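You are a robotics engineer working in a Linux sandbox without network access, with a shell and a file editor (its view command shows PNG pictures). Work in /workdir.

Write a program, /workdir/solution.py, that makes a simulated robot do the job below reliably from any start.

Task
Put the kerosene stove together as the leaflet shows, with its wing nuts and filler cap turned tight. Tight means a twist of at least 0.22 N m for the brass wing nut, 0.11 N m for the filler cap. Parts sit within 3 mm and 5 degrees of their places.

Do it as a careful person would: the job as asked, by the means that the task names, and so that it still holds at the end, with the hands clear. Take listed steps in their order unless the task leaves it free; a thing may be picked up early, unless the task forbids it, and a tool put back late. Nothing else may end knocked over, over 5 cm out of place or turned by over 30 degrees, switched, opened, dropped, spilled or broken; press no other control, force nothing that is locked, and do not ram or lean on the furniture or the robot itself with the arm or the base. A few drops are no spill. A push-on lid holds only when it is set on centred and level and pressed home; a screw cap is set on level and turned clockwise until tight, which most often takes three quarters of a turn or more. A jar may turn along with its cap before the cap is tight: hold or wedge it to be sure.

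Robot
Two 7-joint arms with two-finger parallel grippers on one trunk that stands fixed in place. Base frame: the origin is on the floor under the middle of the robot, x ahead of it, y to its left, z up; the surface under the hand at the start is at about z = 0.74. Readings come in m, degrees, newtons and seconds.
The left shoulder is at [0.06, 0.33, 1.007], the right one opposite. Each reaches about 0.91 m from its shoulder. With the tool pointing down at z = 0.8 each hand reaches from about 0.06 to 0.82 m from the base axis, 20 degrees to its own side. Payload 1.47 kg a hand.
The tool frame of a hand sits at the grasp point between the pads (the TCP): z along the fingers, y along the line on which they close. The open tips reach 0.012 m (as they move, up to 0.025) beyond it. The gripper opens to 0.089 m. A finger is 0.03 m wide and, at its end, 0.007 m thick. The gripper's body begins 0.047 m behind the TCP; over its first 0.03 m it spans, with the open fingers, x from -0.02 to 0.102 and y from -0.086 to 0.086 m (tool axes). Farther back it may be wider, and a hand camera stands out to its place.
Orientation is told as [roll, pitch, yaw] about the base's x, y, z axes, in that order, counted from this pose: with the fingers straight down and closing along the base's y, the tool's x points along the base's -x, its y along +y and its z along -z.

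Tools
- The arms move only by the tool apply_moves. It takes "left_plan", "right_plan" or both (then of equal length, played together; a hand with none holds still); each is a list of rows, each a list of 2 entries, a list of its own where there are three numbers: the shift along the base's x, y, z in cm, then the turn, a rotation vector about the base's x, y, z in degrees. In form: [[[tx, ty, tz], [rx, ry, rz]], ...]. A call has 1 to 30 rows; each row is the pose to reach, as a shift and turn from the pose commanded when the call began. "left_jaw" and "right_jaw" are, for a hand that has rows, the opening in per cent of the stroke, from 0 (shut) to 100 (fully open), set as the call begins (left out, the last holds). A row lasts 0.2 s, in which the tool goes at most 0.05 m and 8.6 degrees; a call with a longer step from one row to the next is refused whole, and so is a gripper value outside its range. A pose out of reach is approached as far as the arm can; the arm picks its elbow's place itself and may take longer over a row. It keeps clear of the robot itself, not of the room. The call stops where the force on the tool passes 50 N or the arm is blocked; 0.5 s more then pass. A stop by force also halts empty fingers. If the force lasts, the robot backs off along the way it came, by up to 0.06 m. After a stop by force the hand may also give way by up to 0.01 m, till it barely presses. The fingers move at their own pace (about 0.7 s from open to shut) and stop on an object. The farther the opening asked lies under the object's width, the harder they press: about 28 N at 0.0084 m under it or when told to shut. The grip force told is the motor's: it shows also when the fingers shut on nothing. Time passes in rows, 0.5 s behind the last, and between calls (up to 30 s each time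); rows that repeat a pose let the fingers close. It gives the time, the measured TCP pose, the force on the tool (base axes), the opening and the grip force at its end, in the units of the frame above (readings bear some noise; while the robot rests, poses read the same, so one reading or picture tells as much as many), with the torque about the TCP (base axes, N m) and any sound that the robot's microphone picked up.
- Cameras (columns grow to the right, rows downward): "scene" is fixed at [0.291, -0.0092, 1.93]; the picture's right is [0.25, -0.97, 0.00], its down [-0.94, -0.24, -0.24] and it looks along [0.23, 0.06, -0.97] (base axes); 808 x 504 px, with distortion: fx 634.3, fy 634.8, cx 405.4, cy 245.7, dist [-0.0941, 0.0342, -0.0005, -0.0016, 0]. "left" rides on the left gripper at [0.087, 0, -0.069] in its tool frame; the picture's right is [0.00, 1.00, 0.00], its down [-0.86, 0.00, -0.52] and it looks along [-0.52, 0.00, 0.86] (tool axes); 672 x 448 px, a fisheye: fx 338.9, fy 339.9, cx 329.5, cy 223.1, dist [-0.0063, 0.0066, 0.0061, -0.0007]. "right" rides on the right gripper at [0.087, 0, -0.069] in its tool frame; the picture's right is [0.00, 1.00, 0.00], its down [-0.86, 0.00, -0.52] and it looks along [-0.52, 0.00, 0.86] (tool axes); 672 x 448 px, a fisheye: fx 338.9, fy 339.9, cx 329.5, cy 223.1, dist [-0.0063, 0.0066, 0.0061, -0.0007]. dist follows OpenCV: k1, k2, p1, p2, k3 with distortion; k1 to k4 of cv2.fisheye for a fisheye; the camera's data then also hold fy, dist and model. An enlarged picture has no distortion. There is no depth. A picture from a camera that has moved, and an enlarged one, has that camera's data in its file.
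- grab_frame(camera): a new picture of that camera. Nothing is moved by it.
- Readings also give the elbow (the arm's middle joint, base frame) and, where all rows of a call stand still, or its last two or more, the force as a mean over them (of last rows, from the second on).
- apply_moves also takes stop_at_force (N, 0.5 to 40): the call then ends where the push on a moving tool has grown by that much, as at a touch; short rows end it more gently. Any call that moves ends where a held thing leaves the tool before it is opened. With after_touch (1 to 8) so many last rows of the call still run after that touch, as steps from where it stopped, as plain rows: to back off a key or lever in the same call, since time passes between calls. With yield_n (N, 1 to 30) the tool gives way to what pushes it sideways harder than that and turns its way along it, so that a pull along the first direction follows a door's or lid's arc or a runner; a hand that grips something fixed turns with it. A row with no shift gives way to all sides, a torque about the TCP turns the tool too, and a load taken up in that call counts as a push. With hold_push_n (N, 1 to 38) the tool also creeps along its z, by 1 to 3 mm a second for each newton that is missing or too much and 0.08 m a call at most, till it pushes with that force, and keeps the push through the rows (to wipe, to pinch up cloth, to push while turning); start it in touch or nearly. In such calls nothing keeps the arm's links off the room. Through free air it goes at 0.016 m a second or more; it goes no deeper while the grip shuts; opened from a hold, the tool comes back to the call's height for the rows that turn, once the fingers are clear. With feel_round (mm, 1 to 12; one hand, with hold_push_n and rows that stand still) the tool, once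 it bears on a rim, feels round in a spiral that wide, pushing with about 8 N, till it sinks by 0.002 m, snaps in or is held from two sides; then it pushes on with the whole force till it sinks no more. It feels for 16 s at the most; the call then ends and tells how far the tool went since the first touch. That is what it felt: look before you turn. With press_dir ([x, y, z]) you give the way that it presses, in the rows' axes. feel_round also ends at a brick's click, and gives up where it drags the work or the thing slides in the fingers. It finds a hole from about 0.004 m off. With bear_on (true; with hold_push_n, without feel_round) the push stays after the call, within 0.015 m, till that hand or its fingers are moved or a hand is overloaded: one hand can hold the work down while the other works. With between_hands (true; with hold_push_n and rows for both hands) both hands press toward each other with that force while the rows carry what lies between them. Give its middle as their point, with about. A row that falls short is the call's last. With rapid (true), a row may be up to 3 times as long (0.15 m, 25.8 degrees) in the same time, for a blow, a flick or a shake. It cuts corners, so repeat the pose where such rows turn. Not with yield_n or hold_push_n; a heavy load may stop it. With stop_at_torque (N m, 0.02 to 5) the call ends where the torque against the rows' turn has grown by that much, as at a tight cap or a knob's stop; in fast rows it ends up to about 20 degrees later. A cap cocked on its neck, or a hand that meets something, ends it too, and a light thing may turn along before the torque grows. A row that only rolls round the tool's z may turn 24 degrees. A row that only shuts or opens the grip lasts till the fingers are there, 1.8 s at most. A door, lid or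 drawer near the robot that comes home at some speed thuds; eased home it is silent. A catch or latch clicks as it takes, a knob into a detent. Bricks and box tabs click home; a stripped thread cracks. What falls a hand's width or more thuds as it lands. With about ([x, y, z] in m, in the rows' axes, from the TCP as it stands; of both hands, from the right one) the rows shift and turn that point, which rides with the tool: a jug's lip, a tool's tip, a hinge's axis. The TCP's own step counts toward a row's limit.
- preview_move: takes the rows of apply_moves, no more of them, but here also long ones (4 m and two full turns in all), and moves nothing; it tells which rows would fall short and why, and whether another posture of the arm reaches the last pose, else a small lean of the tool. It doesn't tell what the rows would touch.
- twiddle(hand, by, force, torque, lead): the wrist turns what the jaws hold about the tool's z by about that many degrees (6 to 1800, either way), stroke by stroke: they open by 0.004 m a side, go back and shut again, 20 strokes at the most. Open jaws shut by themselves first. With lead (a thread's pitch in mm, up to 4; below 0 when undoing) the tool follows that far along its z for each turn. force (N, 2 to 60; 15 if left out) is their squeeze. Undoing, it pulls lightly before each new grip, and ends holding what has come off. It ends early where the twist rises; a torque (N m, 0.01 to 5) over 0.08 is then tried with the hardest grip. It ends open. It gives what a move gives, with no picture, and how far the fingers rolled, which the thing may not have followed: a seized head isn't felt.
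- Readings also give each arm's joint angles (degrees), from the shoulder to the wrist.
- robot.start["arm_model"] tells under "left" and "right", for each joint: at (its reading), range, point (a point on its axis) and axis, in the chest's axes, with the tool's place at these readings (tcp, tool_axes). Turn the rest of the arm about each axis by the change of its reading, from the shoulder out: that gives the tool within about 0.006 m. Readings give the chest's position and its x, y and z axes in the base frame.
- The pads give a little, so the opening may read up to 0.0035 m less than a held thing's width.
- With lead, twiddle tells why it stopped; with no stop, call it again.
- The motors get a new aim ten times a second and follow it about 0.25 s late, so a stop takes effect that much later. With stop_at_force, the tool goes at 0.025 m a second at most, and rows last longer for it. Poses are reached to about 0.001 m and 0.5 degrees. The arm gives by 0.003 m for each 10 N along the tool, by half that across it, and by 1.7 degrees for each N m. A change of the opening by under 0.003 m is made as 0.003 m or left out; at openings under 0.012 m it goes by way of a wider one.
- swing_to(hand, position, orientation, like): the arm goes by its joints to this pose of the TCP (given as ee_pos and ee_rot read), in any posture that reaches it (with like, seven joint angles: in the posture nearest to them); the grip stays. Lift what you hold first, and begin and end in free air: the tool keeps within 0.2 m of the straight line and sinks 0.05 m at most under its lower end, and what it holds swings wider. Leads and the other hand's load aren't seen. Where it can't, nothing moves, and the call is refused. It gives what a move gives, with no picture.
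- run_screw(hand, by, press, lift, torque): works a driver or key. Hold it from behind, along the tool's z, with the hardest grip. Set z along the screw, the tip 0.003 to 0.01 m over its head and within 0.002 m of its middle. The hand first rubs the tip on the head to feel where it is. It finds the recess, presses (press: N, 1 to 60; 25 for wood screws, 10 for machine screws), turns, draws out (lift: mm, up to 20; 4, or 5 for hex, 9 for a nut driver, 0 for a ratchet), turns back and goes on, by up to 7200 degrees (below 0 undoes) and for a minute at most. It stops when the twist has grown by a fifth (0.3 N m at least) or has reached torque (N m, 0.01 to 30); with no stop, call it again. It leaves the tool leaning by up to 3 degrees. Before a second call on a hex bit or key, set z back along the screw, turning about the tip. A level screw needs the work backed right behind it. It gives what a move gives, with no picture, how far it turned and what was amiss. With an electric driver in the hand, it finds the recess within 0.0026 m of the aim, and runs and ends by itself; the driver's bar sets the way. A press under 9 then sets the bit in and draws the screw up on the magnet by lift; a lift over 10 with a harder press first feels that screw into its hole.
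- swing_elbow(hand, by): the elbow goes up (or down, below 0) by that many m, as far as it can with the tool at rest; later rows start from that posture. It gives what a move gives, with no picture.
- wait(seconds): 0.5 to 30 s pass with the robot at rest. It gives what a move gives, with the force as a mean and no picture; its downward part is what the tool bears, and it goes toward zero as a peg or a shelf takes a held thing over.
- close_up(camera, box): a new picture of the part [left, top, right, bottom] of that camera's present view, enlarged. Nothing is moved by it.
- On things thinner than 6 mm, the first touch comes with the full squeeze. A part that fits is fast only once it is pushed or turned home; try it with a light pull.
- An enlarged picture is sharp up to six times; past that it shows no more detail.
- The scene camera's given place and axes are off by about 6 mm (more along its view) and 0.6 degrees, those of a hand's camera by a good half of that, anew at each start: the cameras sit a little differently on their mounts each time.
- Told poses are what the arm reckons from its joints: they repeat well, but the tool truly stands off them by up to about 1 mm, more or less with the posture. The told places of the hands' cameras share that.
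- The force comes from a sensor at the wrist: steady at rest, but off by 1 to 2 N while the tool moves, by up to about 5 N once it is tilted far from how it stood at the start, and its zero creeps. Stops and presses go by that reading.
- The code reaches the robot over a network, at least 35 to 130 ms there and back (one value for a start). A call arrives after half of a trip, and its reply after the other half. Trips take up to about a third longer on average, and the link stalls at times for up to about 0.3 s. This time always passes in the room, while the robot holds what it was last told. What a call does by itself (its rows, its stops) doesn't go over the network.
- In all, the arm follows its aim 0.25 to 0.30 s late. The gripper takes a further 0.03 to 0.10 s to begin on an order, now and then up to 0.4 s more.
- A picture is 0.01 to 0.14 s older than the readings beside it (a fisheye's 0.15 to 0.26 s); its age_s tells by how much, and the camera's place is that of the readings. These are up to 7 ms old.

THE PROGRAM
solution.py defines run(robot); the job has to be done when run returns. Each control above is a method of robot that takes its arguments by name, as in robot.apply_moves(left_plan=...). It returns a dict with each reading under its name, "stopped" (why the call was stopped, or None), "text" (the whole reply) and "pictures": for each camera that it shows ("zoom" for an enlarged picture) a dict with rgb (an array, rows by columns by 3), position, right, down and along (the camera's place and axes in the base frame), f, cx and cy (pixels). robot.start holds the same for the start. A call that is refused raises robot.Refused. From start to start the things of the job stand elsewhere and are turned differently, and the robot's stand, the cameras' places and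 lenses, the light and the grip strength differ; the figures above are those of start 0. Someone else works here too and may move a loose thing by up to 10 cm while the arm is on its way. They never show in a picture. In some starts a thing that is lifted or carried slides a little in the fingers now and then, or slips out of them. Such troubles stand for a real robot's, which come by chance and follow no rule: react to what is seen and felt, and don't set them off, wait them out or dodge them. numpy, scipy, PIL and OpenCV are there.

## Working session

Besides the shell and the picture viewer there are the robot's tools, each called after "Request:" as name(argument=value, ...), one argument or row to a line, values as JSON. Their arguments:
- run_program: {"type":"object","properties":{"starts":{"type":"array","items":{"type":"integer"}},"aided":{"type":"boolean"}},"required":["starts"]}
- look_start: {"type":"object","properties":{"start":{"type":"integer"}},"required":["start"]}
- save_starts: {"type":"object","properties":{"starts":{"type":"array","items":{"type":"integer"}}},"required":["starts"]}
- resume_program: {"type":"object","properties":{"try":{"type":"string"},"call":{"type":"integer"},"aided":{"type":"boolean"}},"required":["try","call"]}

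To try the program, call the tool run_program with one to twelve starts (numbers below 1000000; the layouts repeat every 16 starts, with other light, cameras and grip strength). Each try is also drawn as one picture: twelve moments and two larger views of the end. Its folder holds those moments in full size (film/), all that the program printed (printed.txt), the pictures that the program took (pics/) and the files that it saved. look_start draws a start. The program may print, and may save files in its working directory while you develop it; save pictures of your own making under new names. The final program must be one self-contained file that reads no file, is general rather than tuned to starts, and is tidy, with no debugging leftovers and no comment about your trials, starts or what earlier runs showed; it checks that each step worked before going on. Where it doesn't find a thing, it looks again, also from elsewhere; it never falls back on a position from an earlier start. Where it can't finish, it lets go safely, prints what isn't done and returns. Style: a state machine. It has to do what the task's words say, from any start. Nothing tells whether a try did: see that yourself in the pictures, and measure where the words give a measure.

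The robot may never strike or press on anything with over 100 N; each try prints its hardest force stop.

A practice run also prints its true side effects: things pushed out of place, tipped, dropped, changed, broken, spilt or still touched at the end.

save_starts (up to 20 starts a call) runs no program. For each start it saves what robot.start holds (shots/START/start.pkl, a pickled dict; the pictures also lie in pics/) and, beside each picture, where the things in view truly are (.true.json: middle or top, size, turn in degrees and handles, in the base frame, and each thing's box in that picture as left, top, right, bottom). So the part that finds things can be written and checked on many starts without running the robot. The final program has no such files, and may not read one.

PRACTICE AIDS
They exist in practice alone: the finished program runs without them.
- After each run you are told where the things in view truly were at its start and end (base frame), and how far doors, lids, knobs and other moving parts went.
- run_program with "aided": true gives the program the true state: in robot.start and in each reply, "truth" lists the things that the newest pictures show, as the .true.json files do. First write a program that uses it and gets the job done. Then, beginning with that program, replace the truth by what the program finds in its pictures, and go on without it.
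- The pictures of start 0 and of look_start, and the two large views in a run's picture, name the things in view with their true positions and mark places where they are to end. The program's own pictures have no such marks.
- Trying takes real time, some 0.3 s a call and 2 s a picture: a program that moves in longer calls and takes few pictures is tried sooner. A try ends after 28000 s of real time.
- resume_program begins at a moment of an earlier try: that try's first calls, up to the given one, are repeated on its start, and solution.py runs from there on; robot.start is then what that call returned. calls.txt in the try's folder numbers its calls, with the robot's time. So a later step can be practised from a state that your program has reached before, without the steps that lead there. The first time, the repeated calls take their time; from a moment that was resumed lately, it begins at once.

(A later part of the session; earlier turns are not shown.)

```bash
cd /workdir && cat src/c_vision.py
```

```text
# ------------------------------------------------------------------------------------------------ vision

class View:
    """A picture, with the pose of its camera and of the hand that carries it."""

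    def __init__(self, picture, hand, mount, white):
        axes = np.array([picture["right"], picture["down"], picture["along"]]).T
        self.told = frame(picture["position"])
        self.told[:3, :3] = Rotation.from_matrix(axes).as_matrix()
        self.pose = self.told @ mount
        self.hand, self.white = hand, white
        self.focal = np.array([picture["f"], picture.get("fy", picture["f"])])
        self.centre = np.array([picture["cx"], picture["cy"]])
        self.fisheye = np.array(picture["dist"]) if picture.get("model") == "fisheye" else None
        self.rgb = picture["rgb"]
        self.size = np.array(self.rgb.shape[1::-1])
        self.tones = cv2.GaussianBlur(np.sqrt(self.rgb.astype(np.float32) / 255), (0, 0), 0.8)

    @property
    def eye(self):
        return self.pose[:3, 3]

    def open_field(self):
        """1 where the picture shows the room, 0 where the hand or the lens's rim is in the way."""
        field = (cv2.blur(self.rgb.max(2), (5, 5)) > 3) * self.beside([self.hand])
        return cv2.erode(field, np.ones((9, 9), np.uint8), borderValue=0)

    def beside(self, things):
        """0 where the picture shows one of the things, 1 elsewhere."""
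        field = np.ones(self.rgb.shape[:2], np.float32)
        for thing in things:
            for solid in thing.shape.solids:
                pixels = self.project(carry(thing.pose, solid.skin(0.02)))
                cv2.fillConvexPoly(field, cv2.convexHull(np.clip(pixels, -3000, 3000).astype(np.int32)), 0)
        return field

    def pixels(self, seen):
        """Where points given in the camera's frame lie in the picture."""
        if self.fisheye is None:
            return seen[..., :2] / np.maximum(seen[..., 2:], 1e-6) * self.focal + self.centre
        aside = np.maximum(length(seen[..., :2]), 1e-12)
        angle = np.arctan2(aside, seen[..., 2])
        angle = angle * np.polyval([*self.fisheye[::-1], 1], np.minimum(angle, 1.3) ** 2)
        return seen[..., :2] * (angle / aside)[..., None] * self.focal + self.centre

    def project(self, points):
        return self.pixels((points - self.eye) @ self.pose[:3, :3])

    def apart(self, one, other):
        """How far a thing in one pose lies from itself in another, across the line of sight."""
        return length(np.cross(unit(one.skin - self.eye), other.skin - one.skin)).max()

    def inside(self, pixels, border=2):
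        return ((pixels > border) & (pixels < self.size - 1 - border)).all(-1)

    @staticmethod
    def sample(image, pixels):
        return cv2.remap(image, pixels.astype(np.float32), None, cv2.INTER_LINEAR)

    def visible_edges(self, thing, others):
        """The thing's edge points and tangents, in its own frame, that nothing hides from this camera."""
        eye = carry(inverse(thing.pose), self.eye[None])[0]
        edges = np.vstack([thing.shape.edges] + [flank.outline(eye) for flank in thing.shape.flanks])
        points = carry(thing.pose, edges[:, :3])
        return edges[self.inside(self.project(points)) & ~hidden(points, self.eye, (thing, self.hand, *others))]

    def contrast(self, poses, edges, grain):
        """For each of the poses, how much more the picture changes across the edges than along them."""
        pixels = self.project(carry(poses, edges[:, :3]))
        along = unit(self.project(carry(poses, edges[:, :3] + 0.1 * MM * edges[:, 3:])) - pixels)
        reach = max(1.2, 0.6 * grain * self.focal[0] / length(poses[0, :3, 3] - self.eye))
        across, lengthwise = (length(self.sample(self.tones, pixels + way) - self.sample(self.tones, pixels - way))
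                              for way in (reach * along[..., ::-1] * (1, -1), reach * along))
        return (self.sample(self.open_field, pixels) * (np.minimum(across, 0.25) - np.minimum(lengthwise, 0.25))).mean(1)

    def trace(self, placed, edges, reach):
        """Looks across each edge point, up to reach to either side, for the picture's own edge."""
        seen = carry(placed, edges[:, :3])
        pixels = self.pixels(seen)
        along = unit(self.pixels(carry(placed, edges[:, :3] + 0.1 * MM * edges[:, 3:])) - pixels)
        normals = along[:, ::-1] * (1, -1)
        scale = self.focal[0] / np.median(length(seen))
        wide = max(2.0, reach * scale)
        steps = np.arange(-math.ceil(wide) - 1.5, math.ceil(wide) + 1.6, 0.5)
        lines = pixels[:, None] + steps[:, None] * normals[:, None]
        profile = sum(self.sample(self.tones, lines + aside * along[:, None]) for aside in (-1.5, 0, 1.5)) / 3
        contrast, steps = length(profile[:, 4:] - profile[:, :-4]), steps[2:-2]
        before, here, after = contrast[:, :-2], contrast[:, 1:-1], contrast[:, 2:]
        peaks = np.where((here > before) & (here >= after), np.sqrt(here), 0)
        best = np.arange(len(edges)), np.argmax(peaks * np.exp(-(steps[1:-1] / wide) ** 2), 1)
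        bend = np.minimum(before[best] - 2 * here[best] + after[best], -1e-6)
        offsets = steps[1:-1][best[1]] + 0.25 * (before[best] - after[best]) / bend
        found = (peaks[best] ** 2 > 0.025) & self.inside(pixels, wide + 3)
        return pixels + offsets[:, None] * normals, normals, found, scale


@dataclass
class Match:
    """How well a fitted model lies on the picture: the share and number of its edge points that do, of those shown."""
    share: float
    count: int
    shown: int


def solve(thing, views, others, place, spread, reaches, guides=None):
    """Fits parameters so that the thing's edges fall on those of the views.

    place(x) gives the thing's pose in each camera's frame, spread how far each parameter may be from zero,
    reaches how far from the model an edge is looked for in each round. The first round looks at the guides, if given.
    """
    spread = np.array(spread, float)
    x = np.zeros(len(spread))
    match = Match(0.0, 0, 0)
    for reach in reaches:
        traced, total = [], 0
        for index, (view, placed) in enumerate(zip(views, guides or place(x * spread))):
            edges = view.visible_edges(thing.at(view.pose @ placed), others)
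            if len(edges):
                pixels, normals, found, scale = view.trace(placed, edges, reach)
                noise = max(0.5, 0.15 * MM * scale)
                traced.append((index, edges[found, :3], pixels[found], normals[found] / noise))
                total += len(edges)

        def misfit(trial):
            poses = place(trial * spread)
            return np.concatenate([np.zeros(0)] + [dot(views[index].pixels(carry(poses[index], points)) - pixels, normals)
                                                   for index, points, pixels, normals in traced])

        errors, guides = misfit(x), None
        slopes = np.stack([(misfit(x + 0.01 * axis) - errors) / 0.01 for axis in np.eye(len(x))], 1)
        change = np.zeros(len(x))
        for tolerance in np.geomspace(np.percentile(np.r_[np.abs(errors), 0], 75) + 4 * reach / MM, 1.0, 7):
            weights = 0.25 / (1 + ((errors + slopes @ change) / tolerance) ** 2) ** 1.5
            change = -np.linalg.solve(slopes.T * weights @ slopes + np.eye(len(x)), slopes.T * weights @ errors + x)
        x += change
        count = int((np.abs(misfit(x)) < 2).sum())
        match = Match(count / max(total, 1), count, total)
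    return x * spread, match


SEEN, CLEAR = 0.4, 0.7
ON_TABLE = (10 * MM, 10 * MM, 0.1 * MM, 0.05, 0.05, 10)
FINE = np.array([2, 1.2, 0.7, 0.5]) * MM
COARSE = np.r_[4 * MM, 3 * MM, FINE]


def fit(thing, views, others=(), spread=ON_TABLE, about=None, reaches=FINE):
    """The thing's pose as the views show it, free by spread along and about the axes of the frame about.

    The model's size is a little free too, so that a small error in it isn't taken for a change of distance.
    """
    about = frame(thing.position) if about is None else about
    rest = inverse(about) @ thing.pose
    cameras = [inverse(view.pose) @ about for view in views]
    middle = frame(thing.shape.middle)

    def place(x):
        pose = twist(x[:6]) @ rest @ middle @ np.diag([1 + x[6]] * 3 + [1]) @ inverse(middle)
        return [camera @ pose for camera in cameras]

    x, match = solve(thing, views, others, place, [*spread, 0.3 * MM / thing.shape.reach], reaches)
    pose = about @ twist(x[:6]) @ rest
    if not thing.shape.period and abs(pose[2, 2]) > 0.9:
        pose = pose @ frame(yaw=-bearing((inverse(thing.pose) @ pose)[:3, 0]))
    return pose, match


def best_fit(thing, poses, *arguments):
    """The best of the fits that begin at each of the poses."""
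    return max((fit(thing.at(pose), *arguments) for pose in poses), key=lambda fitted: fitted[1].share * fitted[1].count)


def best_place(thing, views, others, yaws=(0,), steps=0, grain=1.3 * MM, about=None):
    """The thing, turned about its spot and shifted by up to steps grains, where its edges lie on the most contrast."""
    about = thing.spot if about is None else about
    shifts = frame(grain * np.array(list(itertools.product(*[range(-steps, steps + 1)] * 2, [0]))))
    best = -np.inf, thing
    for pose in about @ frame(yaw=np.array(yaws)) @ inverse(about) @ thing.pose:
        poses, scores = shifts @ pose, np.zeros(len(shifts))
        for view in views:
            edges = view.visible_edges(thing.at(pose), others)
            if len(edges):
                scores += view.contrast(poses, edges[::1 + len(edges) * len(poses) * len(yaws) // 500000], grain)
        if scores.max() > max(best[0], 0):
            best = scores.max(), thing.at(poses[np.argmax(scores)])
    return best[1]


def fit_mount(thing, views, others, mount):
    """The way a hand's camera sits on its mount, from views of one thing from several sides."""
    about = frame(thing.position)
    rest = inverse(about) @ thing.pose

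    def place(x):
        pose, seat = about @ twist(x[:6]) @ rest, mount @ twist(x[6:12])
        return [inverse(view.told @ seat @ twist(play)) @ pose for view, play in zip(views, x[12:].reshape(-1, 6))]

    spread = [10 * MM, 10 * MM, 0.3 * MM, 0.03, 0.03, 5] + [3 * MM, 3 * MM, 6 * MM] + [0.5] * 3
    spread += ([0.2 * MM] * 3 + [0.03] * 3) * len(views)
    guides = [inverse(view.pose) @ fit(best_place(thing, [view], others, steps=15), [view], others,
                                       (5 * MM, 5 * MM, 8 * MM, 1, 1, 1.5), reaches=COARSE)[0] for view in views]
    x, match = solve(thing, views, others, place, spread, np.r_[MM, FINE], guides)
    return about @ twist(x[:6]) @ rest, mount @ twist(x[6:12]), match


def ramp(values, low, high):
    return np.clip((values - low) / (high - low), 0, 1)


COLOURS = {
    "green": lambda red, blue, light: ramp(-red, 0.1, 0.3),
    "red": lambda red, blue, light: ramp(red, 0.4, 0.65),
    "brass": lambda red, blue, light: ramp(-blue, 0.12, 0.45) * ramp(-red, -0.5, -0.35),
    "amber": lambda red, blue, light: ramp(red, 0.1, 0.25) * ramp(-blue, 0.25, 0.55),
    "wood": lambda red, blue, light: ramp(red, 0.04, 0.11) * ramp(-blue, 0.0, 0.08) * ramp(-red, -0.45, -0.35),
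    "black": lambda red, blue, light: ramp(-light, 0.4, 0.9) * ramp(-np.abs(red), -0.3, -0.15),
}


@dataclass
class Looks:
    """How a part shows from above at a slant: edges and a coloured band round its heart, at one level (all in mm).

    They are round, or oblong if longer tells by how much each end lies farther out than the sides. The same colour
    just beyond the band counts against the part, by the factor apart.
    """
    level: float
    edges: tuple = ()
    colour: str = None
    band: tuple = (0, 0)
    longer: float = 0
    apart: float = 1
    slant: float = 0


LOOKS = {
    "tank": [Looks(98, (27, 41, 64))],
    "plate": [Looks(7, (62, 120), "green", (66, 116))],
    "pan ring": [Looks(10, (54, 72), "black", (56, 70))],
    "chimney": [Looks(84, (57, 60)), Looks(60, (61,), longer=-19, slant=90)],
    "wide sleeve": [Looks(78, (43, 46)), Looks(46, (47,), longer=-8, slant=90)],
    "narrow sleeve": [Looks(68, (23, 26)), Looks(26, (26.5,), longer=8, slant=90)],
    "spreader": [Looks(9, (28,), "brass", (0, 26)), Looks(18, (), "brass", (0, 22), slant=137)],
    "rack": [Looks(28, (), "wood", (0, 23), longer=95)],
    "cap": [Looks(17, (15,), "red", (0, 14)), Looks(20, (), "red", (0, 11), slant=90)],
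    "dipstick": [Looks(8, (), "red", (0, 7), apart=2.5, slant=83.5)],
    "nut": [Looks(9, (), "brass", (0, 8))],
    "wick": [Looks(4, (4,), "amber", (0, 3), longer=23, slant=90)],
}
CELL = 2 * MM
FAINT, SURE = 0.1, 0.28


def table_colour(views):
    """The colour that one camera gives to the bare table."""
    points = np.array(list(itertools.product(span(0.3, 0.8, 0.01), span(-0.45, 0.45, 0.01), [TABLE])))
    colours = np.vstack([view.sample(view.rgb, pixels[view.inside(pixels)][None])[0]
                         for view in views for pixels in [view.project(points)]]) + 4.0
    ratio = colours[:, 1] / colours[:, 0]
    plain = colours[(ratio > 0.72) & (ratio < 1.15)]
    return np.median(plain[plain[:, 1] > np.percentile(plain[:, 1], 35)], 0)


def coloured(rgb, white, colour):
    """How much each pixel has the colour, from 0 to 1, judged against the table's."""
    red, green, blue = np.moveaxis(np.log((rgb + np.float32(4)) / white.astype(np.float32)), -1, 0)
    return COLOURS[colour](red - green, blue - green, green)


def from_above(views, others, window, level):
    """For each view, the window of a level plane as it shows from straight above, and the weight of each cell."""
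    cells = np.stack(np.meshgrid(*(np.arange(low, high, CELL) for low, high in zip(*window)), [TABLE + level],
                                 indexing="ij"), -1)[:, :, 0].astype(np.float32)
    for view in views:
        pixels = view.project(cells)
        sharpness = view.focal[0] / length(cells - view.eye) ** 2
        weight = view.sample(view.open_field * view.beside(others), pixels) * sharpness ** 2
        if weight.any():
            shrink = max(0.3, 0.4 * CELL * view.focal[0] / (view.eye[2] - TABLE - level))
            yield view, view.sample(cv2.GaussianBlur(view.rgb, (0, 0), shrink), pixels), weight.astype(np.float32)


def votes(looks, views, others, window):
    """How much each cell of the window looks like the part's middle, and the best turn of a long part there."""
    sums, total = 0, 1e-3
    for view, rgb, weight in from_above(views, others, window, looks.level * MM):
        tones = np.sqrt(rgb / np.float32(255))
        down, right = (cv2.Sobel(tones, -1, dx, 1 - dx) / 8 for dx in (0, 1))
        strength = dot(down, down) + dot(right, right) + 0.02 ** 2
        layers = [(dot(down, down) - dot(right, right)) / strength, 2 * dot(down, right) / strength,
                  coloured(rgb, view.white, looks.colour) if looks.colour else 0 * weight]
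        sums, total = sums + np.array(layers) * weight, total + weight
    if np.isscalar(sums):
        return np.zeros((1, 1)), np.zeros((1, 1))
    layers = (sums / total).astype(np.float32)
    extent = int((max([*looks.edges, looks.band[1]]) * (1.3 if looks.longer else 1) + max(0, looks.longer) + 16) * MM / CELL)
    x, y = np.mgrid[-extent:extent + 1, -extent:extent + 1] * CELL / MM

    def spread(layer, kernel):
        return cv2.filter2D(layer, -1, kernel.astype(np.float32), borderType=cv2.BORDER_CONSTANT)

    def score(yaw):
        (cos, sin), parts = polar(1, yaw), []
        radius = (np.maximum(np.abs(x * cos + y * sin) - looks.longer, np.abs(y * cos - x * sin)) if looks.longer
                  else np.hypot(x, y))
        if looks.edges:
            rings = sum(np.exp(-((radius - edge) / 1.5) ** 2) for edge in looks.edges)
            angle = 2 * np.arctan2(*np.gradient(radius)[::-1])
            parts.append((spread(layers[0], rings * np.cos(angle)) + spread(layers[1], rings * np.sin(angle))) / rings.sum())
        if looks.colour:
            band = (radius >= looks.band[0]) & (radius <= looks.band[1])
            rim = (radius > looks.band[1] + 5) & (radius < looks.band[1] + 14)
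            parts.append(spread(layers[2], band / band.sum() - looks.apart * rim / rim.sum()))
        return np.prod(np.maximum(parts, 0), 0) ** (1 / len(parts))

    yaws = np.arange(0, 180 if looks.longer else 1, 4)
    scores = np.array([score(yaw) for yaw in yaws], np.float32)
    return scores.max(0), yaws[scores.argmax(0)]


def clearest(views, point, others, count=3):
    """The views that show the point best."""
    def sharpness(view):
        pixel = view.project(point[None])
        shown = (view.inside(pixel, 15)[0] and view.sample(view.open_field, pixel[None])[0, 0] > 0.5
                 and not hidden(point[None], view.eye, others)[0])
        return shown * view.focal[0] * (view.eye[2] - point[2]) / length(view.eye - point) ** 2
    return sorted((view for view in views if sharpness(view) > 0), key=sharpness, reverse=True)[:count]


def search(kind, looks, views, others, window, count=1):
    """The things of a kind and with these looks that seem to rest within the window, best first, each with its score.

    The search ends early once it is sure of as many as count.
    """
    shape = SHAPES[kind]
    border = int((shape.reach + 0.015) / CELL)
    window = np.array(window) + np.array([[-1], [1]]) * border * CELL
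    scores, turns = votes(looks, views, [other for other in others if other.top[2] > TABLE + looks.level * MM], window)
    scores[:border] = scores[-border:] = scores[:, :border] = scores[:, -border:] = 0
    found = []
    for _ in range(count + 6):
        cell = np.unravel_index(np.argmax(scores), scores.shape)
        vote, place = float(scores[cell]), window[0] + CELL * np.array(cell)
        if vote < FAINT or sum(score >= max(vote, SURE) for score, _ in found) >= count:
            break
        cv2.circle(scores, (int(cell[1]), int(cell[0])), int(max(0.022, 0.6 * shape.radius) / CELL), 0, -1)
        outward = bearing(place - window.mean(0)) * bool(looks.slant)
        spot = frame((*place, TABLE), yaw=outward + wrap(turns[cell] - outward, 180))
        near = [other for other in others if length(other.position - spot[:3, 3]) < 0.45]
        chosen = clearest(views, spot[:3, 3] + (0, 0, looks.level * MM), near)
        if chosen and all(other.distance(spot[None, :3, 3] + (0, 0, 2 * MM))[0] > 2 * MM for other in near):
            pose, match = settle(Thing(kind, shape, spot @ resting(kind, looks.slant)), chosen, near)
            if all(other.distance(carry(pose, shape.skin)).min() > -4 * MM for other in near):
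                found.append((vote * math.sqrt(match.share), Thing(kind, shape, pose)))
    return sorted((entry for entry in found if entry[0] >= FAINT), key=lambda entry: -entry[0])


def settle(thing, views, others):
    """The pose of a thing on the table whose place is roughly known, and whose turn is not unless it is the rack."""
    shape = thing.shape
    half = 5 if thing.kind == "rack" else (shape.period or 0) / 2 if thing.standing else 90 if shape.reach > 0.04 else 180
    if thing.standing and LOOKS[thing.kind][0].edges:
        thing = best_place(thing, views, others, steps=4)
        thing = best_place(thing, views, others, span(-half, half, 1.5), about=thing.pose)
    else:
        grain = np.clip(shape.reach / 15, 1.3 * MM, 3.5 * MM)
        thing = best_place(thing, views, others, span(-half, half, math.degrees(grain / shape.reach)), 4, grain)
    return fit_on_table(thing, views, others)


def fit_on_table(thing, views, others):
    """The pose of a thing that rests on the table."""
    if thing.standing:
        return fit(thing, views, others, reaches=COARSE)
    return fit(thing, views, others, (5 * MM, 5 * MM, 0.2 * MM, 5 if thing.shape.period else 0.01, 1.5, 10), thing.spot, COARSE)


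def find_near(thing, views, others):
    """The pose of a thing that rests on the table within some millimetres of where it is thought to be."""
    pose, match = fit_on_table(thing, views, others)
    settled, better = settle(thing.at(pose), views, others)
    return (settled, better) if better.share > match.share + 0.03 else (pose, match)


def find_lie(thing, views, others):
    """The pose of a thing that rests about where it is thought to be, on whichever of its sides."""
    return max((find_near(thing.at(thing.spot @ resting(thing.kind, lie.slant)), views, others)
                for lie in LIES[thing.kind] if lie.on_table), key=lambda fitted: fitted[1].share ** 2 * fitted[1].count)


def search_stove(stove, parts, view, others):
    """The pose of a stove that was moved, found by the highest of its parts that are round about its middle."""
    landmark = max((part for part in parts if part.shape.radius > 0.04), key=lambda part: part.top[2])
    looks = LOOKS[landmark.kind][0]
    looks = replace(looks, level=looks.level + (landmark.position[2] - TABLE) / MM)
    window = np.array(around(stove.position, 0.27))
    scores = votes(looks, [view], [], window)[0]
    spot = window[0] + CELL * np.array(np.unravel_index(np.argmax(scores), scores.shape))
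    poses = frame((*spot, TABLE), yaw=bearing(stove.pose[:3, 0]) + np.arange(-30, 31, 5))
    return best_fit(stove, poses, [view], others, ON_TABLE, frame((*spot, TABLE)), COARSE)


def wicks_in(rack, views, others):
    """The wicks that stand in the rack, whose holes lie toward one of its ends."""
    def stocked(yaw):
        wicks = [Thing("wick", SHAPES["wick"], rack.pose @ frame(yaw=yaw) @ frame(np.array(hole) * MM))
                 for hole in RACK_HOLES]
        spread = (MM, MM, 0.1 * MM, 0.1, 0.1, 0.1)
        fits = [fit(wick, clearest(views, wick.middle + (0, 0, 0.02), others), others, spread) for wick in wicks]
        return [(wick, match.share) for wick, (_, match) in zip(wicks, fits) if match.share >= SEEN]
    return [wick for wick, _ in max(stocked(0), stocked(180), key=lambda stock: sum(share for _, share in stock))]
```

```bash
cd /workdir && cat src/d_arm.py src/e_bench.py
```

```text
# -------------------------------------------------------------------------------------------------- arms

STROKE = 0.089
REST_HEIGHT = 1.16
CAMERA = frame((0.087, 0, -0.069), pitch=-31.17) @ frame(yaw=90)


def straight(start, end, step=0.04, turn=8.0):
    """Poses along the straight way from one pose to another."""
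    shift, rotation = step_between(start, end)
    count = max(1, math.ceil(length(shift) / step), math.ceil(length(rotation) / turn))
    poses = np.array([twist(np.r_[0, 0, 0, rotation * (index + 1) / count]) @ start for index in range(count)])
    poses[:, :3, 3] = start[:3, 3] + shift * np.arange(1, count + 1)[:, None] / count
    return poses


class Link:
    """The robot and its newest readings."""

    def __init__(self, robot):
        self.robot, self.readings = robot, dict(robot.start)

    def call(self, control, **arguments):
        try:
            reply = getattr(self.robot, control)(**arguments)
        except self.robot.Refused as refusal:
            raise Trouble(f"{control} was refused: {refusal}") from None
        self.readings.update(reply)
        return reply


@dataclass
class Load:
    """What a hand holds, with its pose in the tool frame: now, and as it was taken."""
    thing: Thing
    pose: np.ndarray
    grip: Grip
    taken: np.ndarray = None


class Arm:
    """One arm with its gripper and camera."""

    UPPER, FOREARM, HAND = (0.293, 0.0525), (0.3425, 0.0775), (0.247, 0.076)

    def __init__(self, link, side):
        self.link, self.side = link, side
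        self.outward = 1 if side == "left" else -1
        self.shoulder = np.array([0.06, 0.33 * self.outward, 1.007])
        self.aim = self.pose
        self.mount = np.eye(4)
        self.white = None
        self.lens = View(link.readings["pictures"][side], None, self.mount, None)
        self.load = None
        self.strength = math.inf

    def reading(self, name):
        return np.array(self.link.readings[f"{self.side}_{name}"], float)

    @property
    def pose(self):
        return tool_pose(self.reading("ee_pos"), *self.reading("ee_rot"))

    @property
    def opening(self):
        return float(self.reading("width"))

    @property
    def yaw(self):
        return tool_angles(self.aim)[2]

    @property
    def holding(self):
        return self.load is not None and abs(self.opening - self.load.grip.width) < LOOSE

    def joints(self, poses):
        """The joint angles that give the poses with the elbow straight up, and how much room they and the body leave."""
        across, along = poses[..., :3, 0], poses[..., :3, 2]
        hub = poses[..., :3, 3] - self.HAND[0] * along - self.shoulder
        upper, lower = math.hypot(*self.UPPER), math.hypot(*self.FOREARM)
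        kinks = math.atan2(*self.UPPER[::-1]), math.atan2(*self.FOREARM[::-1])
        forearm = unit(hub * (1, 1, 0))
        for _ in range(10):
            offset = unit(forearm - dot(forearm, along)[..., None] * along)
            wrist = hub - self.HAND[1] * offset
            reach, heading = length(wrist), np.arctan2(wrist[..., 1], wrist[..., 0])
            elbow = np.arccos(np.clip((upper ** 2 + lower ** 2 - reach ** 2) / (2 * upper * lower), -1, 1)) - sum(kinks)
            lift = (np.arctan2(length(wrist[..., :2]), wrist[..., 2]) - kinks[0]
                    - np.arccos(np.clip((upper ** 2 + reach ** 2 - lower ** 2) / (2 * upper * reach), -1, 1)))
            slope = lift + np.pi - elbow
            forearm = np.stack([np.sin(slope) * np.cos(heading), np.sin(slope) * np.sin(heading), np.cos(slope)], -1)
        normal = np.stack([-np.sin(heading), np.cos(heading), 0 * heading], -1)
        hinge = unit(np.cross(forearm, along))
        roll = np.arctan2(dot(np.cross(normal, hinge), forearm), dot(normal, hinge))
        bend = np.arccos(np.clip(dot(forearm, along), -1, 1))
        spin = np.arctan2(dot(np.cross(offset, across), along), dot(offset, across))
        angles = np.degrees(np.stack([heading, lift, 0 * lift, np.pi - elbow, roll, bend, spin], -1))
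        room = np.min([(upper + lower - 0.006 - reach) * 400, (length(wrist[..., :2]) - 0.12) * 400,
                       174 - angles[..., 3], angles[..., 5] - 12, 110 - np.abs(angles[..., 4]),
                       152 - np.abs(angles[..., 6]), 110 - np.abs(angles[..., 0]),
                       (length((hub + self.shoulder) * (1, 0.4, 0)) - 0.1) * 400,
                       (length(hub[..., :2] + (0, 2 * self.shoulder[1])) - 0.25) * 250], 0)
        return angles * np.where(np.arange(7) % 2, 1, -self.outward), room

    def room(self, poses):
        """Roughly how many degrees the tightest joint has to spare at each pose; below zero it is out of reach."""
        return self.joints(poses)[1]

    def within_reach(self, pose, room):
        """The pose, drawn in toward the shoulder or pushed out from it until the joints have that much room."""
        outward = unit((pose[:3, 3] - self.shoulder) * (1, 1, 0))
        poses = frame(np.array(sorted(span(-0.2, 0.12, 0.005), key=abs))[:, None] * outward) @ pose
        return poses[np.argmax((self.room(poses) >= room) & self.reaches_as_it_is(poses))]

    def swept(self, waypoints, step, turn):
        """Poses along the way through the waypoints, going round the shoulder and never past the wrist's stop."""
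        offset, angles = waypoints[:, :3, 3] - self.shoulder, tool_angles(waypoints)
        spin = wrap(angles[:, 2] - bearing(offset) - 180)
        knots = np.column_stack([bearing(offset), length(offset[:, :2]), offset[:, 2], angles[:, :2], spin])
        shares = np.linspace(0, len(knots) - 1, 60 * len(knots) - 59)
        for _ in range(2):
            heading, radius, height, roll, pitch, spin = (np.interp(shares, range(len(knots)), k) for k in knots.T)
            offset = np.column_stack([radius * np.cos(np.radians(heading)), radius * np.sin(np.radians(heading)), height])
            poses = tool_pose(self.shoulder + offset, roll, pitch, spin + heading + 180)
            shifts, turns = step_between(poses[:-1], poses[1:])
            rows = np.r_[0, np.cumsum(np.maximum(length(shifts) / step, length(turns) / turn) + 1e-9)]
            shares = np.interp(np.linspace(0, rows[-1], math.ceil(rows[-1]) + 1), rows, shares)
        return poses[1:]

    def follow(self, poses, opening=None, **options):
        """Goes through the poses, one a row; tells why the robot stopped on the way, if it did."""
        poses = np.reshape(poses, (-1, 4, 4))
        if opening is not None:
            options[f"{self.side}_jaw"] = float(np.clip(100 * opening / STROKE, 0, 100))
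        while len(poses):
            shifts, turns = step_between(self.aim, poses[:30])
            for index in range(1, len(turns)):
                if length(turns[index] - turns[index - 1]) > 180:
                    turns[index] *= 1 - 360 / length(turns[index])
            count = max(1, int(np.argmax(np.r_[length(turns), 360] > 200)))
            rows = [[(100 * shift).tolist(), turn.tolist()] for shift, turn in zip(shifts[:count], turns[:count])]
            stopped = self.link.call("apply_moves", **{f"{self.side}_plan": rows}, **options)["stopped"]
            self.aim, poses = poses[count - 1], poses[count:]
            if stopped or not self.is_at(self.aim):
                self.aim = self.pose
                return stopped or "it fell short"
        return None

    def is_at(self, pose):
        shift, turn = step_between(self.pose, pose)
        return length(shift) < 8 * MM and length(turn) < 5

    @property
    def twisted(self):
        """Whether the shoulder has wound itself up, so that its first joint may soon reach a stop."""
        return abs(self.reading("joint angles")[0] - self.joints(self.pose)[0][0]) > 70

    def reaches_as_it_is(self, poses):
        """Whether the poses need no other posture: on a twisted shoulder the elbow can't go to the side."""
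        hub = poses[..., :3, 3] - self.HAND[0] * poses[..., :3, 2] - self.shoulder
        return self.twisted * np.hypot(hub[..., 1], length(hub[..., ::2]) - self.UPPER[0]) < 0.425

    def go(self, pose, opening=None, step=0.04, **options):
        return self.follow(straight(self.aim, pose, step), opening, **options)

    def touch(self, pose, force=4.0, step=5 * MM):
        """Goes slowly toward the pose; tells whether it met something on the way."""
        return bool(self.go(pose, step=step, stop_at_force=force))

    def set_jaws(self, opening):
        self.follow(self.aim, opening)

    def line_up(self, pose):
        if self.go(pose, step=0.015):
            raise Trouble(f"the {self.side} hand was stopped while lining up")

    def roll(self, pose, angle, pace, **options):
        """Takes up the pose, then turns the wrist clockwise by the angle, at most by pace in a row."""
        poses = pose @ frame(yaw=span(0, angle, pace))
        return self.follow([*straight(self.aim, pose), *poses[1:], poses[-1]], **options)

    def rise(self, height):
        """Goes straight up, by as much of the height as is within reach."""
        poses = straight(self.aim, shifted(self.aim, z=height), 0.02)
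        poses = poses[:max(1, int(np.argmin(np.r_[self.room(poses), -np.inf] > min(0, self.room(self.aim) - 1))))]
        return self.follow([*poses, poses[-1]])

    def swing(self, pose):
        """Goes by the joints to a pose in free air, into the posture with the elbow up."""
        reply = self.link.call("swing_to", hand=self.side, position=pose[:3, 3].tolist(),
                               orientation=tool_angles(pose).tolist(), like=self.joints(pose)[0].tolist())
        self.aim = self.pose if reply["stopped"] else pose
        if reply["stopped"]:
            raise Trouble(f"the {self.side} arm was stopped in a swing ({reply['stopped']})")

    @property
    def rest_pose(self):
        return self.round_shoulder(22, 0.31, REST_HEIGHT)

    def round_shoulder(self, heading, radius, height, pitch=0.0):
        """A pose with the camera on the far side; the heading counts toward the arm's own side."""
        heading *= self.outward
        return tool_pose((*(self.shoulder[:2] + polar(radius, heading)), height), 0, pitch, heading + 180)

    def hand(self, pose=None, opening=None):
        shape = hand_shape(self.opening if opening is None else opening)
        return Thing("hand", shape, self.pose if pose is None else pose)

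    def look(self, points=None, margin=0.0):
        """A picture from the hand's camera: the whole view, or an enlarged one of the points and a margin round them."""
        if points is None:
            picture = self.link.call("grab_frame", camera=self.side)["pictures"][self.side]
            return View(picture, self.hand(), self.mount, self.white)
        seen = carry(inverse(self.pose @ CAMERA @ self.mount), points)
        pixels, size, border = self.lens.pixels(seen), self.lens.size, 8 + margin * self.lens.focal / length(seen).min()
        low, high = np.clip(pixels.min(0) - border, 0, size), np.clip(pixels.max(0) + border, 0, size)
        half = np.clip((high - low).max() / 2, 45, size.min() / 2)
        middle = np.clip((low + high) / 2, half, size - half)
        box = [int(value) for value in (*(middle - half), *(middle + half))]
        picture = self.link.call("close_up", camera=self.side, box=box)["pictures"]["zoom"]
        return View(picture, self.hand(), self.mount, self.white)


# ------------------------------------------------------------------------------------ the table and paths

ROOMY = 0.03
HEADROOM = TABLE + 0.265


def hull(points):
    return cv2.convexHull(points[:, :2].astype(np.float32))[:, 0]


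def footprint(*things):
    return hull(np.vstack([thing.skin for thing in things]))


def outside(outline, point):
    """How far the point lies outside the outline; inside it is below zero."""
    return -cv2.pointPolygonTest(outline, (float(point[0]), float(point[1])), True)


def gap(one, other):
    return min(outside(outline, point) for outline, points in ((one, other), (other, one)) for point in points)


class Bench:
    """What stands where, and the ways round it.

    The parts' common outline lies on the table, and neither the leaflet nor a wall stands within it.
    """

    def __init__(self, arms):
        self.arms = arms
        self.things = []
        self.holders = {}
        self.stake_out(np.float32([(0.1, -0.3), (0.7, -0.3), (0.7, 0.4), (0.1, 0.4)]))

    def stake_out(self, outline):
        """Notes the outline, and how far back and to the sides the hands may go."""
        xs, ys = np.linspace(outline, np.roll(outline, 1, 0), 30).reshape(-1, 2).T
        self.outline, self.across = outline, span(ys.min(), ys.max(), 0.02)
        self.back = np.where(np.abs(ys - self.across[:, None]) < 0.15, xs, 0).max(1) + 0.09
        self.sides = min(ys.min() - 0.22, -0.6), max(ys.max() + 0.22, 0.6)

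    def all(self, kind):
        return [thing for thing in self.things if thing.kind == kind]

    @property
    def tank(self):
        return self.all("tank")[0]

    def others(self, *left_out):
        return [thing for thing in self.things if thing not in left_out]

    def contents(self, holder):
        return [part for part in self.holders if self.holders[part] is holder]

    def put(self, thing, pose):
        """Notes a thing's pose; what sits in or on it goes along."""
        for part in self.contents(thing):
            part.pose = pose @ inverse(thing.pose) @ part.pose
        thing.pose = pose

    def loose(self, kind):
        return [thing for thing in self.all(kind) if self.holders.get(thing) is not self.tank]

    def forget(self, thing):
        for part in (*self.contents(thing), thing):
            self.things.remove(part)
            self.holders.pop(part, None)

    def clearance(self, poses, opening, obstacles, load=None):
        """How near the hand and its load come to anything at each pose; only the fingertips may near the table."""
        skin = hand_shape(opening).skin
        body = np.flatnonzero(skin[:, 2] < -0.015)
        if load:
            shape = load.thing.shape
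            skin = np.vstack([skin, carry(load.pose, shape.skin[::max(1, len(shape.skin) // 600)])])
        points = carry(poses, skin)
        x, y, z = np.moveaxis(points, -1, 0).copy()
        nearest = np.maximum(np.interp(y, self.across, self.back) - x, z - HEADROOM).clip(max=ROOMY)
        nearest = np.minimum(nearest, np.minimum(y - self.sides[0], self.sides[1] - y)) - (z < TABLE - 2 * MM)
        for thing in obstacles:
            low, high = thing.extent(ROOMY)
            near = (z < high[2]) & (y > low[1]) & (y < high[1]) & (x > low[0]) & (x < high[0])
            if near.any():
                nearest[near] = np.minimum(nearest[near], thing.distance(points[near], ROOMY))
        nearest[:, body] = np.minimum(nearest[:, body] - 2.5 * MM * (nearest[:, body] < ROOMY), z[:, body] - TABLE - 8 * MM)
        return nearest.min(-1)

    def obstacles(self, arm):
        return self.others(arm.load and arm.load.thing) + [other.hand() for other in self.arms if other is not arm]

    @staticmethod
    def route(arm, ends, clearance):
        """The rows of a way from one end to the other, up, across and down, or None if none is free."""
        slack, tightest = clearance(ends), min(0, arm.room(ends).min() - 1)

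        def ways():
            if length(ends[1, :2, 3] - ends[0, :2, 3]) < 0.05:
                yield ends
            for height, room in itertools.product(np.arange(ends[:, 2, 3].max(), 1.24, 0.035), (2, 15)):
                climbs = [[arm.within_reach(shifted(end, z=share * (height - end[2, 3])), share * room)
                           for share in (0.25, 0.5, 0.75, 1)] for end in ends]
                across = arm.swept(np.array([climb[-1] for climb in climbs]), 0.15, 40)[:-1]
                yield np.array([ends[0], *climbs[0], *(arm.within_reach(pose, room) for pose in across),
                                *climbs[1][::-1], ends[1]])

        for way in ways():
            poses = arm.swept(way, 0.015, 6)
            allowed = [room + 0.2 * (length(shifts[:, :2]) + 2 * MM * length(turns))
                       for room, (shifts, turns) in zip(slack, (step_between(poses, end) for end in ends))]
            needed = np.minimum(np.min(allowed, 0), ROOMY) - 3 * MM
            if arm.room(poses).min() >= tightest and all(
                    (clearance(poses[part::4]) >= needed[part::4]).all() for part in range(min(4, len(poses)))):
                pace = arm.load.grip.pace if arm.load else 1
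                return arm.swept(way, 0.04 * pace, 8 * pace)
        return None

    def move(self, arm, goal, opening=None):
        """Takes the hand, and what it holds, to the goal, if need be by way of its rest pose."""
        widest, obstacles = max(arm.opening, opening or 0), self.obstacles(arm)
        for stops in ([arm.aim, goal], [arm.aim, arm.rest_pose, goal]):
            legs = [self.route(arm, np.array(ends), lambda poses: self.clearance(poses, widest, obstacles, arm.load))
                    for ends in zip(stops, stops[1:])]
            if all(leg is not None for leg in legs):
                stopped = arm.follow(np.vstack([*legs, goal[None]]), opening)
                if stopped:
                    raise Trouble(f"the {arm.side} hand was stopped on its way ({stopped})")
                return
        raise Trouble(f"the {arm.side} hand has no free way")

    def park(self, arm):
        if not arm.is_at(arm.rest_pose):
            self.move(arm, arm.rest_pose)

    def travel(self, arm, goal, opening=None):
        """Moves one hand, with the other one out of the way.

        Rows may twist the shoulder where the upper arm passes upright, so from rest it leans over by a swing.
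        """
        for other in self.arms:
            if other is not arm:
                self.park(other)
        if not arm.reaches_as_it_is(shifted(goal, z=0.1)) if arm.load else arm.twisted or arm.is_at(arm.rest_pose):
            self.park(arm)
            arm.swing(arm.round_shoulder(0, 0.53 if arm.joints(goal)[0][1] > 0 else 0.31, REST_HEIGHT))
        self.move(arm, goal, opening)

    def viewpoints(self, arm, point, distances):
        """Free poses from which the hand's camera faces the point, with the camera's lean from upright for each."""
        grid = np.array(list(itertools.product(range(0, 360, 20), (-15, 0, 15, 30, 45), (-25, 0, 25), distances)))
        poses = tool_pose((0, 0, 0), grid[:, 2], grid[:, 1], grid[:, 0])
        cameras = poses @ CAMERA
        poses[:, :3, 3] = point - grid[:, 3:] * cameras[:, :3, 2] - cameras[:, :3, 3]
        poses = poses[(arm.room(poses) > 8) & (poses[:, 2, 3] > TABLE + 0.14)]
        if len(poses):
            poses = poses[self.clearance(poses, arm.opening, self.obstacles(arm)) >= ROOMY]
        return poses, np.degrees(np.arccos(-(poses @ CAMERA)[:, 2, 2]))
```

```bash
cd /workdir && cat src/f_planner.py
```

```text
# ---------------------------------------------------------------------------------------------- planning

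POST_REACH = 0.665
LONGEST_DRAW = 0.06
STRONG = 100


def drawn(start, goal):
    """The poses of a thing that is drawn along the table; a plate that is to be propped goes with its edge raised."""
    raised = [propped(pose, bearing(goal[2]), 11 - lean(pose)) for pose in (start, goal) if lean(goal) > 4]
    return np.vstack([straight(*leg, 5 * MM, 1.5) for leg in itertools.pairwise([start, *raised, goal])])


@dataclass
class Errand:
    """A part's way to its seat or to another place on the table."""
    thing: Thing
    arm: Arm
    grip: Grip
    goal: np.ndarray
    seat: Seat
    effort: float


class Planner:
    """Chooses what to move next, with which hand and by which grip."""

    def __init__(self, bench):
        self.bench, self.arms = bench, bench.arms
        self.failures = []
        self.rack_home = None

    def effort(self, arm, poses, opening, lift, obstacles, steepest=62):
        """What speaks against each pose of the hand and the way straight up from it: infinite where it can't be."""
        leans = np.degrees(np.arccos(np.clip(-poses[:, 2, 2], -1, 1)))
        room = np.minimum(arm.room(poses), arm.room(shifted(poses, z=lift))) * (leans < steepest)
        efforts = np.where(room > 0, np.maximum(0, 25 - room) / 10 + np.maximum(0, leans - 35) / 4, np.inf)
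        gaps = np.where(room > 0, ROOMY, 0)
        for height in (0, 0.025, 0.05, 0.08, 0.11, 0.14, 0.17, 0.2):
            free = gaps > MM
            if free.any():
                gaps[free] = np.minimum(gaps[free], self.bench.clearance(shifted(poses[free], z=height), opening, obstacles))
        return efforts + np.where(gaps > MM, np.maximum(0, 8 * MM - gaps) / (4 * MM), np.inf)

    def effort_in_sight(self, arm, poses, opening, lift, obstacles):
        """The effort, and more where the camera of the lifted hand can't see its fingertips or their place below."""
        lifted = shifted(poses, z=lift)
        tips = carry(np.array([poses, lifted]), np.array([(0, -6, 15), (0, 6, 15)]) * MM)
        eyes = np.broadcast_to((lifted @ CAMERA)[:, None, :3, 3], tips.shape)
        blind = hidden(tips.reshape(-1, 3), eyes.reshape(-1, 3), obstacles).reshape(tips.shape[:3]).mean((0, 2))
        return self.effort(arm, poses, opening, lift, obstacles) + 2.5 * blind

    def doubt(self, thing, arm, holds):
        """What speaks against each hold because the hand has failed on the thing before, the more so with one like it."""
        return sum(0.3 + 1.5 * (length(step_between(failed.grip.pose, holds)[1]) < 25)
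                   for failed in self.failures if failed.thing is thing and failed.arm is arm)

    def errand(self, thing, goals=(), seat=ON_THE_TABLE, obstacles=None, grips=None):
        """The easiest way to pick a thing up and to put it at one of the goals, if there are any; or None."""
        grips, turns = (grips, [0]) if grips else GRIPS["propped plate" if is_propped(thing) else thing.kind]
        if obstacles is None:
            obstacles = self.bench.others(thing, *self.bench.contents(thing))
        best = Errand(thing, None, None, None, seat, np.inf)
        for grip, arm in itertools.product(grips, self.arms):
            if best.effort <= grip.cost:
                continue
            holds = frame(yaw=np.array(turns)) @ grip.pose
            efforts = (grip.cost + self.doubt(thing, arm, holds)
                       + self.effort_in_sight(arm, thing.pose @ holds, grip.opening, grip.lift, obstacles))
            known, options = {}, []
            for index in np.argsort(efforts):
                if efforts[index] >= min([best.effort] + [option.effort + 0.5 for option in options]):
                    break
                there = [0.0]
                if len(goals):
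                    poses = shifted(goals @ holds[index], z=seat.rest)
                    keys = [tuple(np.round(pose, 4).flat) for pose in poses]
                    if any(key not in known for key in keys):
                        lift = seat.hover * MM - seat.rest
                        known.update(zip(keys, self.effort_in_sight(arm, poses, grip.release, lift, obstacles)))
                    there = [known[key] for key in keys]
                goal = goals[np.argmin(there)] if len(goals) else None
                options.append(Errand(thing, arm, grip.turned(turns[index]), goal, seat, efforts[index] + min(there)))
            options = sorted((option for option in options if option.effort < best.effort), key=lambda option: option.effort)
            best = next((option for option in options[:2] if not len(goals) or self.has_paths(option, obstacles)), best)
        return best if best.arm else None

    def has_paths(self, errand, obstacles):
        arm, grip = errand.arm, errand.grip
        load = Load(errand.thing, inverse(grip.pose), grip)
        obstacles = obstacles + [other.hand(other.rest_pose, STROKE) for other in self.arms if other is not arm]
        above = shifted(errand.thing.pose @ grip.pose, z=grip.lift)
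        there = shifted(errand.goal @ grip.pose, z=errand.seat.hover * MM)
        legs = [(arm.rest_pose, above, grip.opening, None)]
        if not grip.draws:
            legs.append((above, there, grip.width, load))
        return all(self.bench.route(arm, np.array(ends), lambda poses: self.bench.clearance(poses, opening, obstacles, held))
                   is not None for *ends, opening, held in legs)

    def to_seat(self, thing, seat, obstacles=None):
        if is_propped(thing):
            seat = replace(seat, drop=9.5, inside=13)
        return self.errand(thing, self.bench.tank.pose @ seat.pose(np.array(seat.yaws)), seat, obstacles)

    def next_errand(self, seat):
        """The errand that fills the seat, or one that has to come before it."""
        parts, first = self.bench.loose(seat.kind), self.fetch_tank_near()
        if seat.kind == "plate":
            first = first or self.clear_under_plate(seat) or self.prop(parts[0], seat)
        if first:
            return first
        errands = filter(None, (self.to_seat(part, seat) for part in parts))
        errand = next(errands, None) if seat.kind == "wick" else min(errands, key=lambda e: e.effort, default=None)
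        for part in parts:
            errand = errand or (self.errand(part) and self.relay(part, seat)) or self.uncover(part)
        if not errand:
            raise Trouble(f"no hand can bring the {seat.kind} to its place")
        return errand

    def spots(self, thing, kept_free=()):
        """Free places for the thing on the table, the best first: with room round them, and off the tank."""
        outlines = [footprint(other) for other in self.bench.others(thing, *self.bench.holders)]
        radius, rated = length(thing.at(resting(thing.kind)).skin[:, :2]).max(), []
        for spot in itertools.product(span(0.2, 0.8, 0.0125), span(-0.55, 0.65, 0.0125), [TABLE]):
            overhang = radius + outside(self.bench.outline, spot)
            if overhang < 0.4 * radius and length(spot - thing.position) > 0.015:
                room = min([outside(outline, spot) for outline in outlines]
                           + [outside(outline, spot) - 0.025 for outline in kept_free]) - radius
                farthest = max(length(arm.shoulder[:2] - spot[:2]) for arm in self.arms)
                if room > 8 * MM:
                    room = min(room, length(spot - self.bench.tank.position) - 0.17 - radius, 0.06)
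                    rated.append((0.15 * farthest + 2 * max(0, overhang) - room, spot))
        chosen = []
        for _, spot in sorted(rated):
            if all(length(other - spot) > 0.045 for other in chosen):
                chosen.append(np.array(spot))
        return chosen[:24]

    def relay(self, thing, seat=None, kept_free=(), helps=bool):
        """An errand that puts the thing where it helps, and is easy to pick up again and to take to the seat; or None."""
        obstacles = self.bench.others(thing)
        for spot in self.spots(thing, kept_free):
            goals = frame(spot, yaw=np.arange(0, 360, 30)) @ resting(thing.kind)
            if not helps(thing.at(goals[0])) or not self.errand(thing, goals):
                continue
            onward = [self.to_seat(thing.at(goal), seat, obstacles) if seat else self.errand(thing.at(goal), obstacles=obstacles)
                      for goal in (goals if thing.shape.period or thing.kind == "dipstick" else goals[:1])]
            efforts = np.resize([errand.effort if errand else np.inf for errand in onward], len(goals))
            for tolerance in (0.5, 2, 5):
                usable = goals[efforts < efforts.min() + tolerance]
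                errand = len(usable) and self.errand(thing, usable)
                if errand:
                    return errand
        return None

    def fetch_tank_near(self):
        """An errand toward having all three posts within reach of an upright hand, or None.

        The tank is drawn by its foremost stub, and may swing round behind it.
        """
        tank = self.bench.tank
        middle = tank.position[:2]
        posts, stubs = (np.array(list(spots)) @ tank.pose[:2, :2].T * MM for spots in (POSTS, HANDLES))

        def farthest(shift):
            return np.min([length(middle + posts + shift - arm.shoulder[:2]) for arm in self.arms], 0).max()

        if farthest(0) < POST_REACH + 0.01:
            return None
        outlines = {thing: footprint(thing) for thing in self.bench.others(tank, *self.bench.holders)}
        base, options = footprint(tank), []
        for shift in np.array(list(itertools.product(span(-0.2, 0.04, 0.01), span(-0.16, 0.16, 0.01)))):
            if POST_REACH - 0.03 < farthest(shift) < POST_REACH and outside(self.bench.outline, middle + shift) < -0.055:
                lead = int(np.argmax(stubs @ shift))
                swing = (unit(stubs[lead]) - unit(shift)) * min(0.4 * length(shift), 0.06)
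                end = hull(np.vstack([base + shift, base + shift + swing]))
                swept = hull(np.vstack([base, end]))
                blockers = [thing for thing, outline in outlines.items()
                            if gap(swept, outline) < 6 * MM or gap(end, outline) < min(0.03, gap(base, outline))]
                cost = length(shift) + length(swing) + sum(0.02 + 3 * thing.shape.reach for thing in blockers)
                options.append((cost, shift, lead, swept, blockers))
        for _, shift, lead, swept, blockers in sorted(options, key=lambda option: option[0])[:12]:
            if not blockers:
                goal = shifted(tank.pose, *shift / math.ceil(length(shift) / LONGEST_DRAW))
                grips = [replace(grip, cost=grip.cost + 3 - 3 * abs(dot((tank.pose @ grip.pose)[:2, 1], unit(shift))))
                         for grip in handle_grips(list(HANDLES)[lead])]
                errand = self.errand(tank, goal[None], obstacles=self.bench.others(tank), grips=grips)
            else:
                errand = blockers[0].kind != "rack" and self.relay(blockers[0], kept_free=[swept])
            if errand:
                return errand
        return None

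    def clear_under_plate(self, seat):
        """An errand that moves a nut or the pan ring from where the seated plate would bar the way to it, or None."""
        plate = Thing("plate", SHAPES["plate"], self.bench.tank.pose @ seat.pose())
        for part in self.bench.loose("nut") + self.bench.loose("pan ring"):
            now = self.errand(part)
            then = self.errand(part, obstacles=[plate, *self.bench.others(part, *self.bench.all("plate"))])
            if now and (not then or then.effort > now.effort + 1):
                errand = self.relay(part)
                if errand:
                    return errand
        return None

    def in_the_way(self, thing, goal):
        """What the thing would meet when drawn to the goal; it may come to lie on the rack."""
        skins = carry(drawn(thing.pose, goal)[::-3], thing.shape.skin)
        margins = {other: -4 * MM if other.kind == "rack" else other.distance(thing.skin, 7 * MM).min() - MM
                   for other in self.bench.others(thing, *self.bench.holders)}
        return [other for other, margin in margins.items() if other.distance(skins, 0.01).min() < margin]

    def prop(self, plate, seat):
        """An errand toward having the plate's edge up on the rack, if the fingers need to get under it; else None.

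        By their tips alone, only strong fingers hold the plate level. A way that has failed gives way to the other.
        """
        failed = sum(errand.thing is plate for errand in self.failures)
        if is_propped(plate) or (min(arm.strength for arm in self.arms) > STRONG) == (failed % 5 < 3):
            return None
        options = []
        for rack, heading in itertools.product(self.bench.all("rack"), range(0, 360, 6)):
            beyond = np.r_[polar(0.22, heading), 0] * (1, 0.6, 0)
            rest = np.clip(beyond, *rack.shape.bounds)
            spot, far = carry(rack.pose, rest + np.outer((0.099, 0.19), unit(beyond - rest)))
            edge = bearing(spot - far) - bearing(plate.pose[:3, 0])
            goal = propped(shifted(plate.pose, *(spot - plate.position)[:2]), edge, 7.7)
            if outside(self.bench.outline, far) < 0:
                options.append((self.in_the_way(plate, goal), length(spot - plate.position), edge, goal))
        for blockers, _, edge, goal in sorted(options, key=lambda option: (len(option[0]), option[1])):
            if all(blocker.kind in GRIPS for blocker in blockers) and self.to_seat(plate.at(goal), seat, self.bench.others(plate, *blockers)):
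                errand = (self.relay(blockers[0], kept_free=[footprint(plate, plate.at(goal))]) if blockers
                          else self.errand(plate, goal[None], grips=[grip.turned(edge) for grip in RIM_GRIPS]))
                if errand:
                    return errand
        return None

    def uncover(self, part):
        """An errand that moves one of the neighbours away which keep the hands from a part, or None."""
        outline = footprint(part)
        neighbours = sorted(self.bench.others(part, self.bench.tank, *self.bench.holders),
                            key=lambda thing: gap(footprint(thing), outline))[:3]
        for blockers in (*itertools.permutations(neighbours, 1), *itertools.permutations(neighbours, 2)):
            rest = self.bench.others(part, *blockers, *sum(map(self.bench.contents, blockers), []))
            if self.errand(part, obstacles=rest):
                helps = functools.partial(self.frees, part, rest)
                errand = self.nudge(blockers[0], part, helps) if blockers[0].kind == "rack" else self.relay(blockers[0], helps=helps)
                if errand:
                    return errand
        return None

    def frees(self, part, rest, moved):
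        return self.errand(part, obstacles=[moved, *rest])

    def nudge(self, rack, part, helps):
        """An errand that slides the rack a little from its own place, so that the part beside it can be picked up."""
        if self.rack_home is None:
            self.rack_home = rack.pose
        options = []
        for x, y, yaw in itertools.product((0, -20, 20, -35, 35), (0, -12, 12, -24, 24, -36, 36), (0, -10, 10)):
            moved = rack.at(self.rack_home @ frame((x * MM, y * MM, 0), yaw=yaw))
            on_table = outside(self.bench.outline, moved.position) < -8 * MM
            room = min(gap(footprint(moved), footprint(part)), 0.04)
            if math.hypot(x, y) < 41 and on_table and room > gap(footprint(rack), footprint(part)) + 5 * MM:
                options.append((0.3 * MM * (math.hypot(x, y) + abs(yaw)) - room, moved))
        for _, moved in sorted(options, key=lambda option: option[0]):
            if not self.in_the_way(rack, moved.pose) and helps(moved):
                errand = self.errand(rack, moved.pose[None], grips=RACK_GRIPS)
                if errand:
                    return errand
        return None

    def set_down(self, arm):
        """An errand that puts what the hand holds on a free place of the table, or None."""
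        thing, obstacles = arm.load.thing, self.bench.others(arm.load.thing)
        for spot in self.spots(thing):
            goals = frame(spot, yaw=np.array(ANY_TURN)) @ resting(thing.kind)
            efforts = self.effort(arm, goals @ inverse(arm.load.pose), arm.load.grip.release, arm.load.grip.lift, obstacles)
            if efforts.min() < np.inf:
                return Errand(thing, arm, arm.load.grip, goals[np.argmin(efforts)], ON_THE_TABLE, efforts.min())
        return None

    def turning_room(self, thing, point, thread):
        """The hand that can turn farthest with its TCP at the point, with the highest and the lowest free yaw."""
        arcs = []
        for arm in self.arms:
            yaws = bearing(point - arm.shoulder) + 180 + np.arange(-145, 146, 5)
            efforts = self.effort(arm, tool_pose(point, yaw=yaws), thread.wide * MM, 0.02, self.bench.others(thing))
            for free, run in itertools.groupby(zip(yaws, efforts), lambda entry: entry[1] < 4):
                run = np.array(list(run))
                if free:
                    arcs.append((min(np.ptp(run[:, 0]), 250) - 10 * run[:, 1].mean(), arm, run[-1, 0], run[0, 0]))
        _, arm, high, low = max(arcs, key=lambda arc: arc[0], default=(0, None, 0, 0))
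        if high - low < (195 if thread.winged else 30):
            raise Trouble(f"no hand has room to turn the {thing.kind}")
        excess = max(0, high - low - 220) / 2
        return arm, high - excess, low + excess
```

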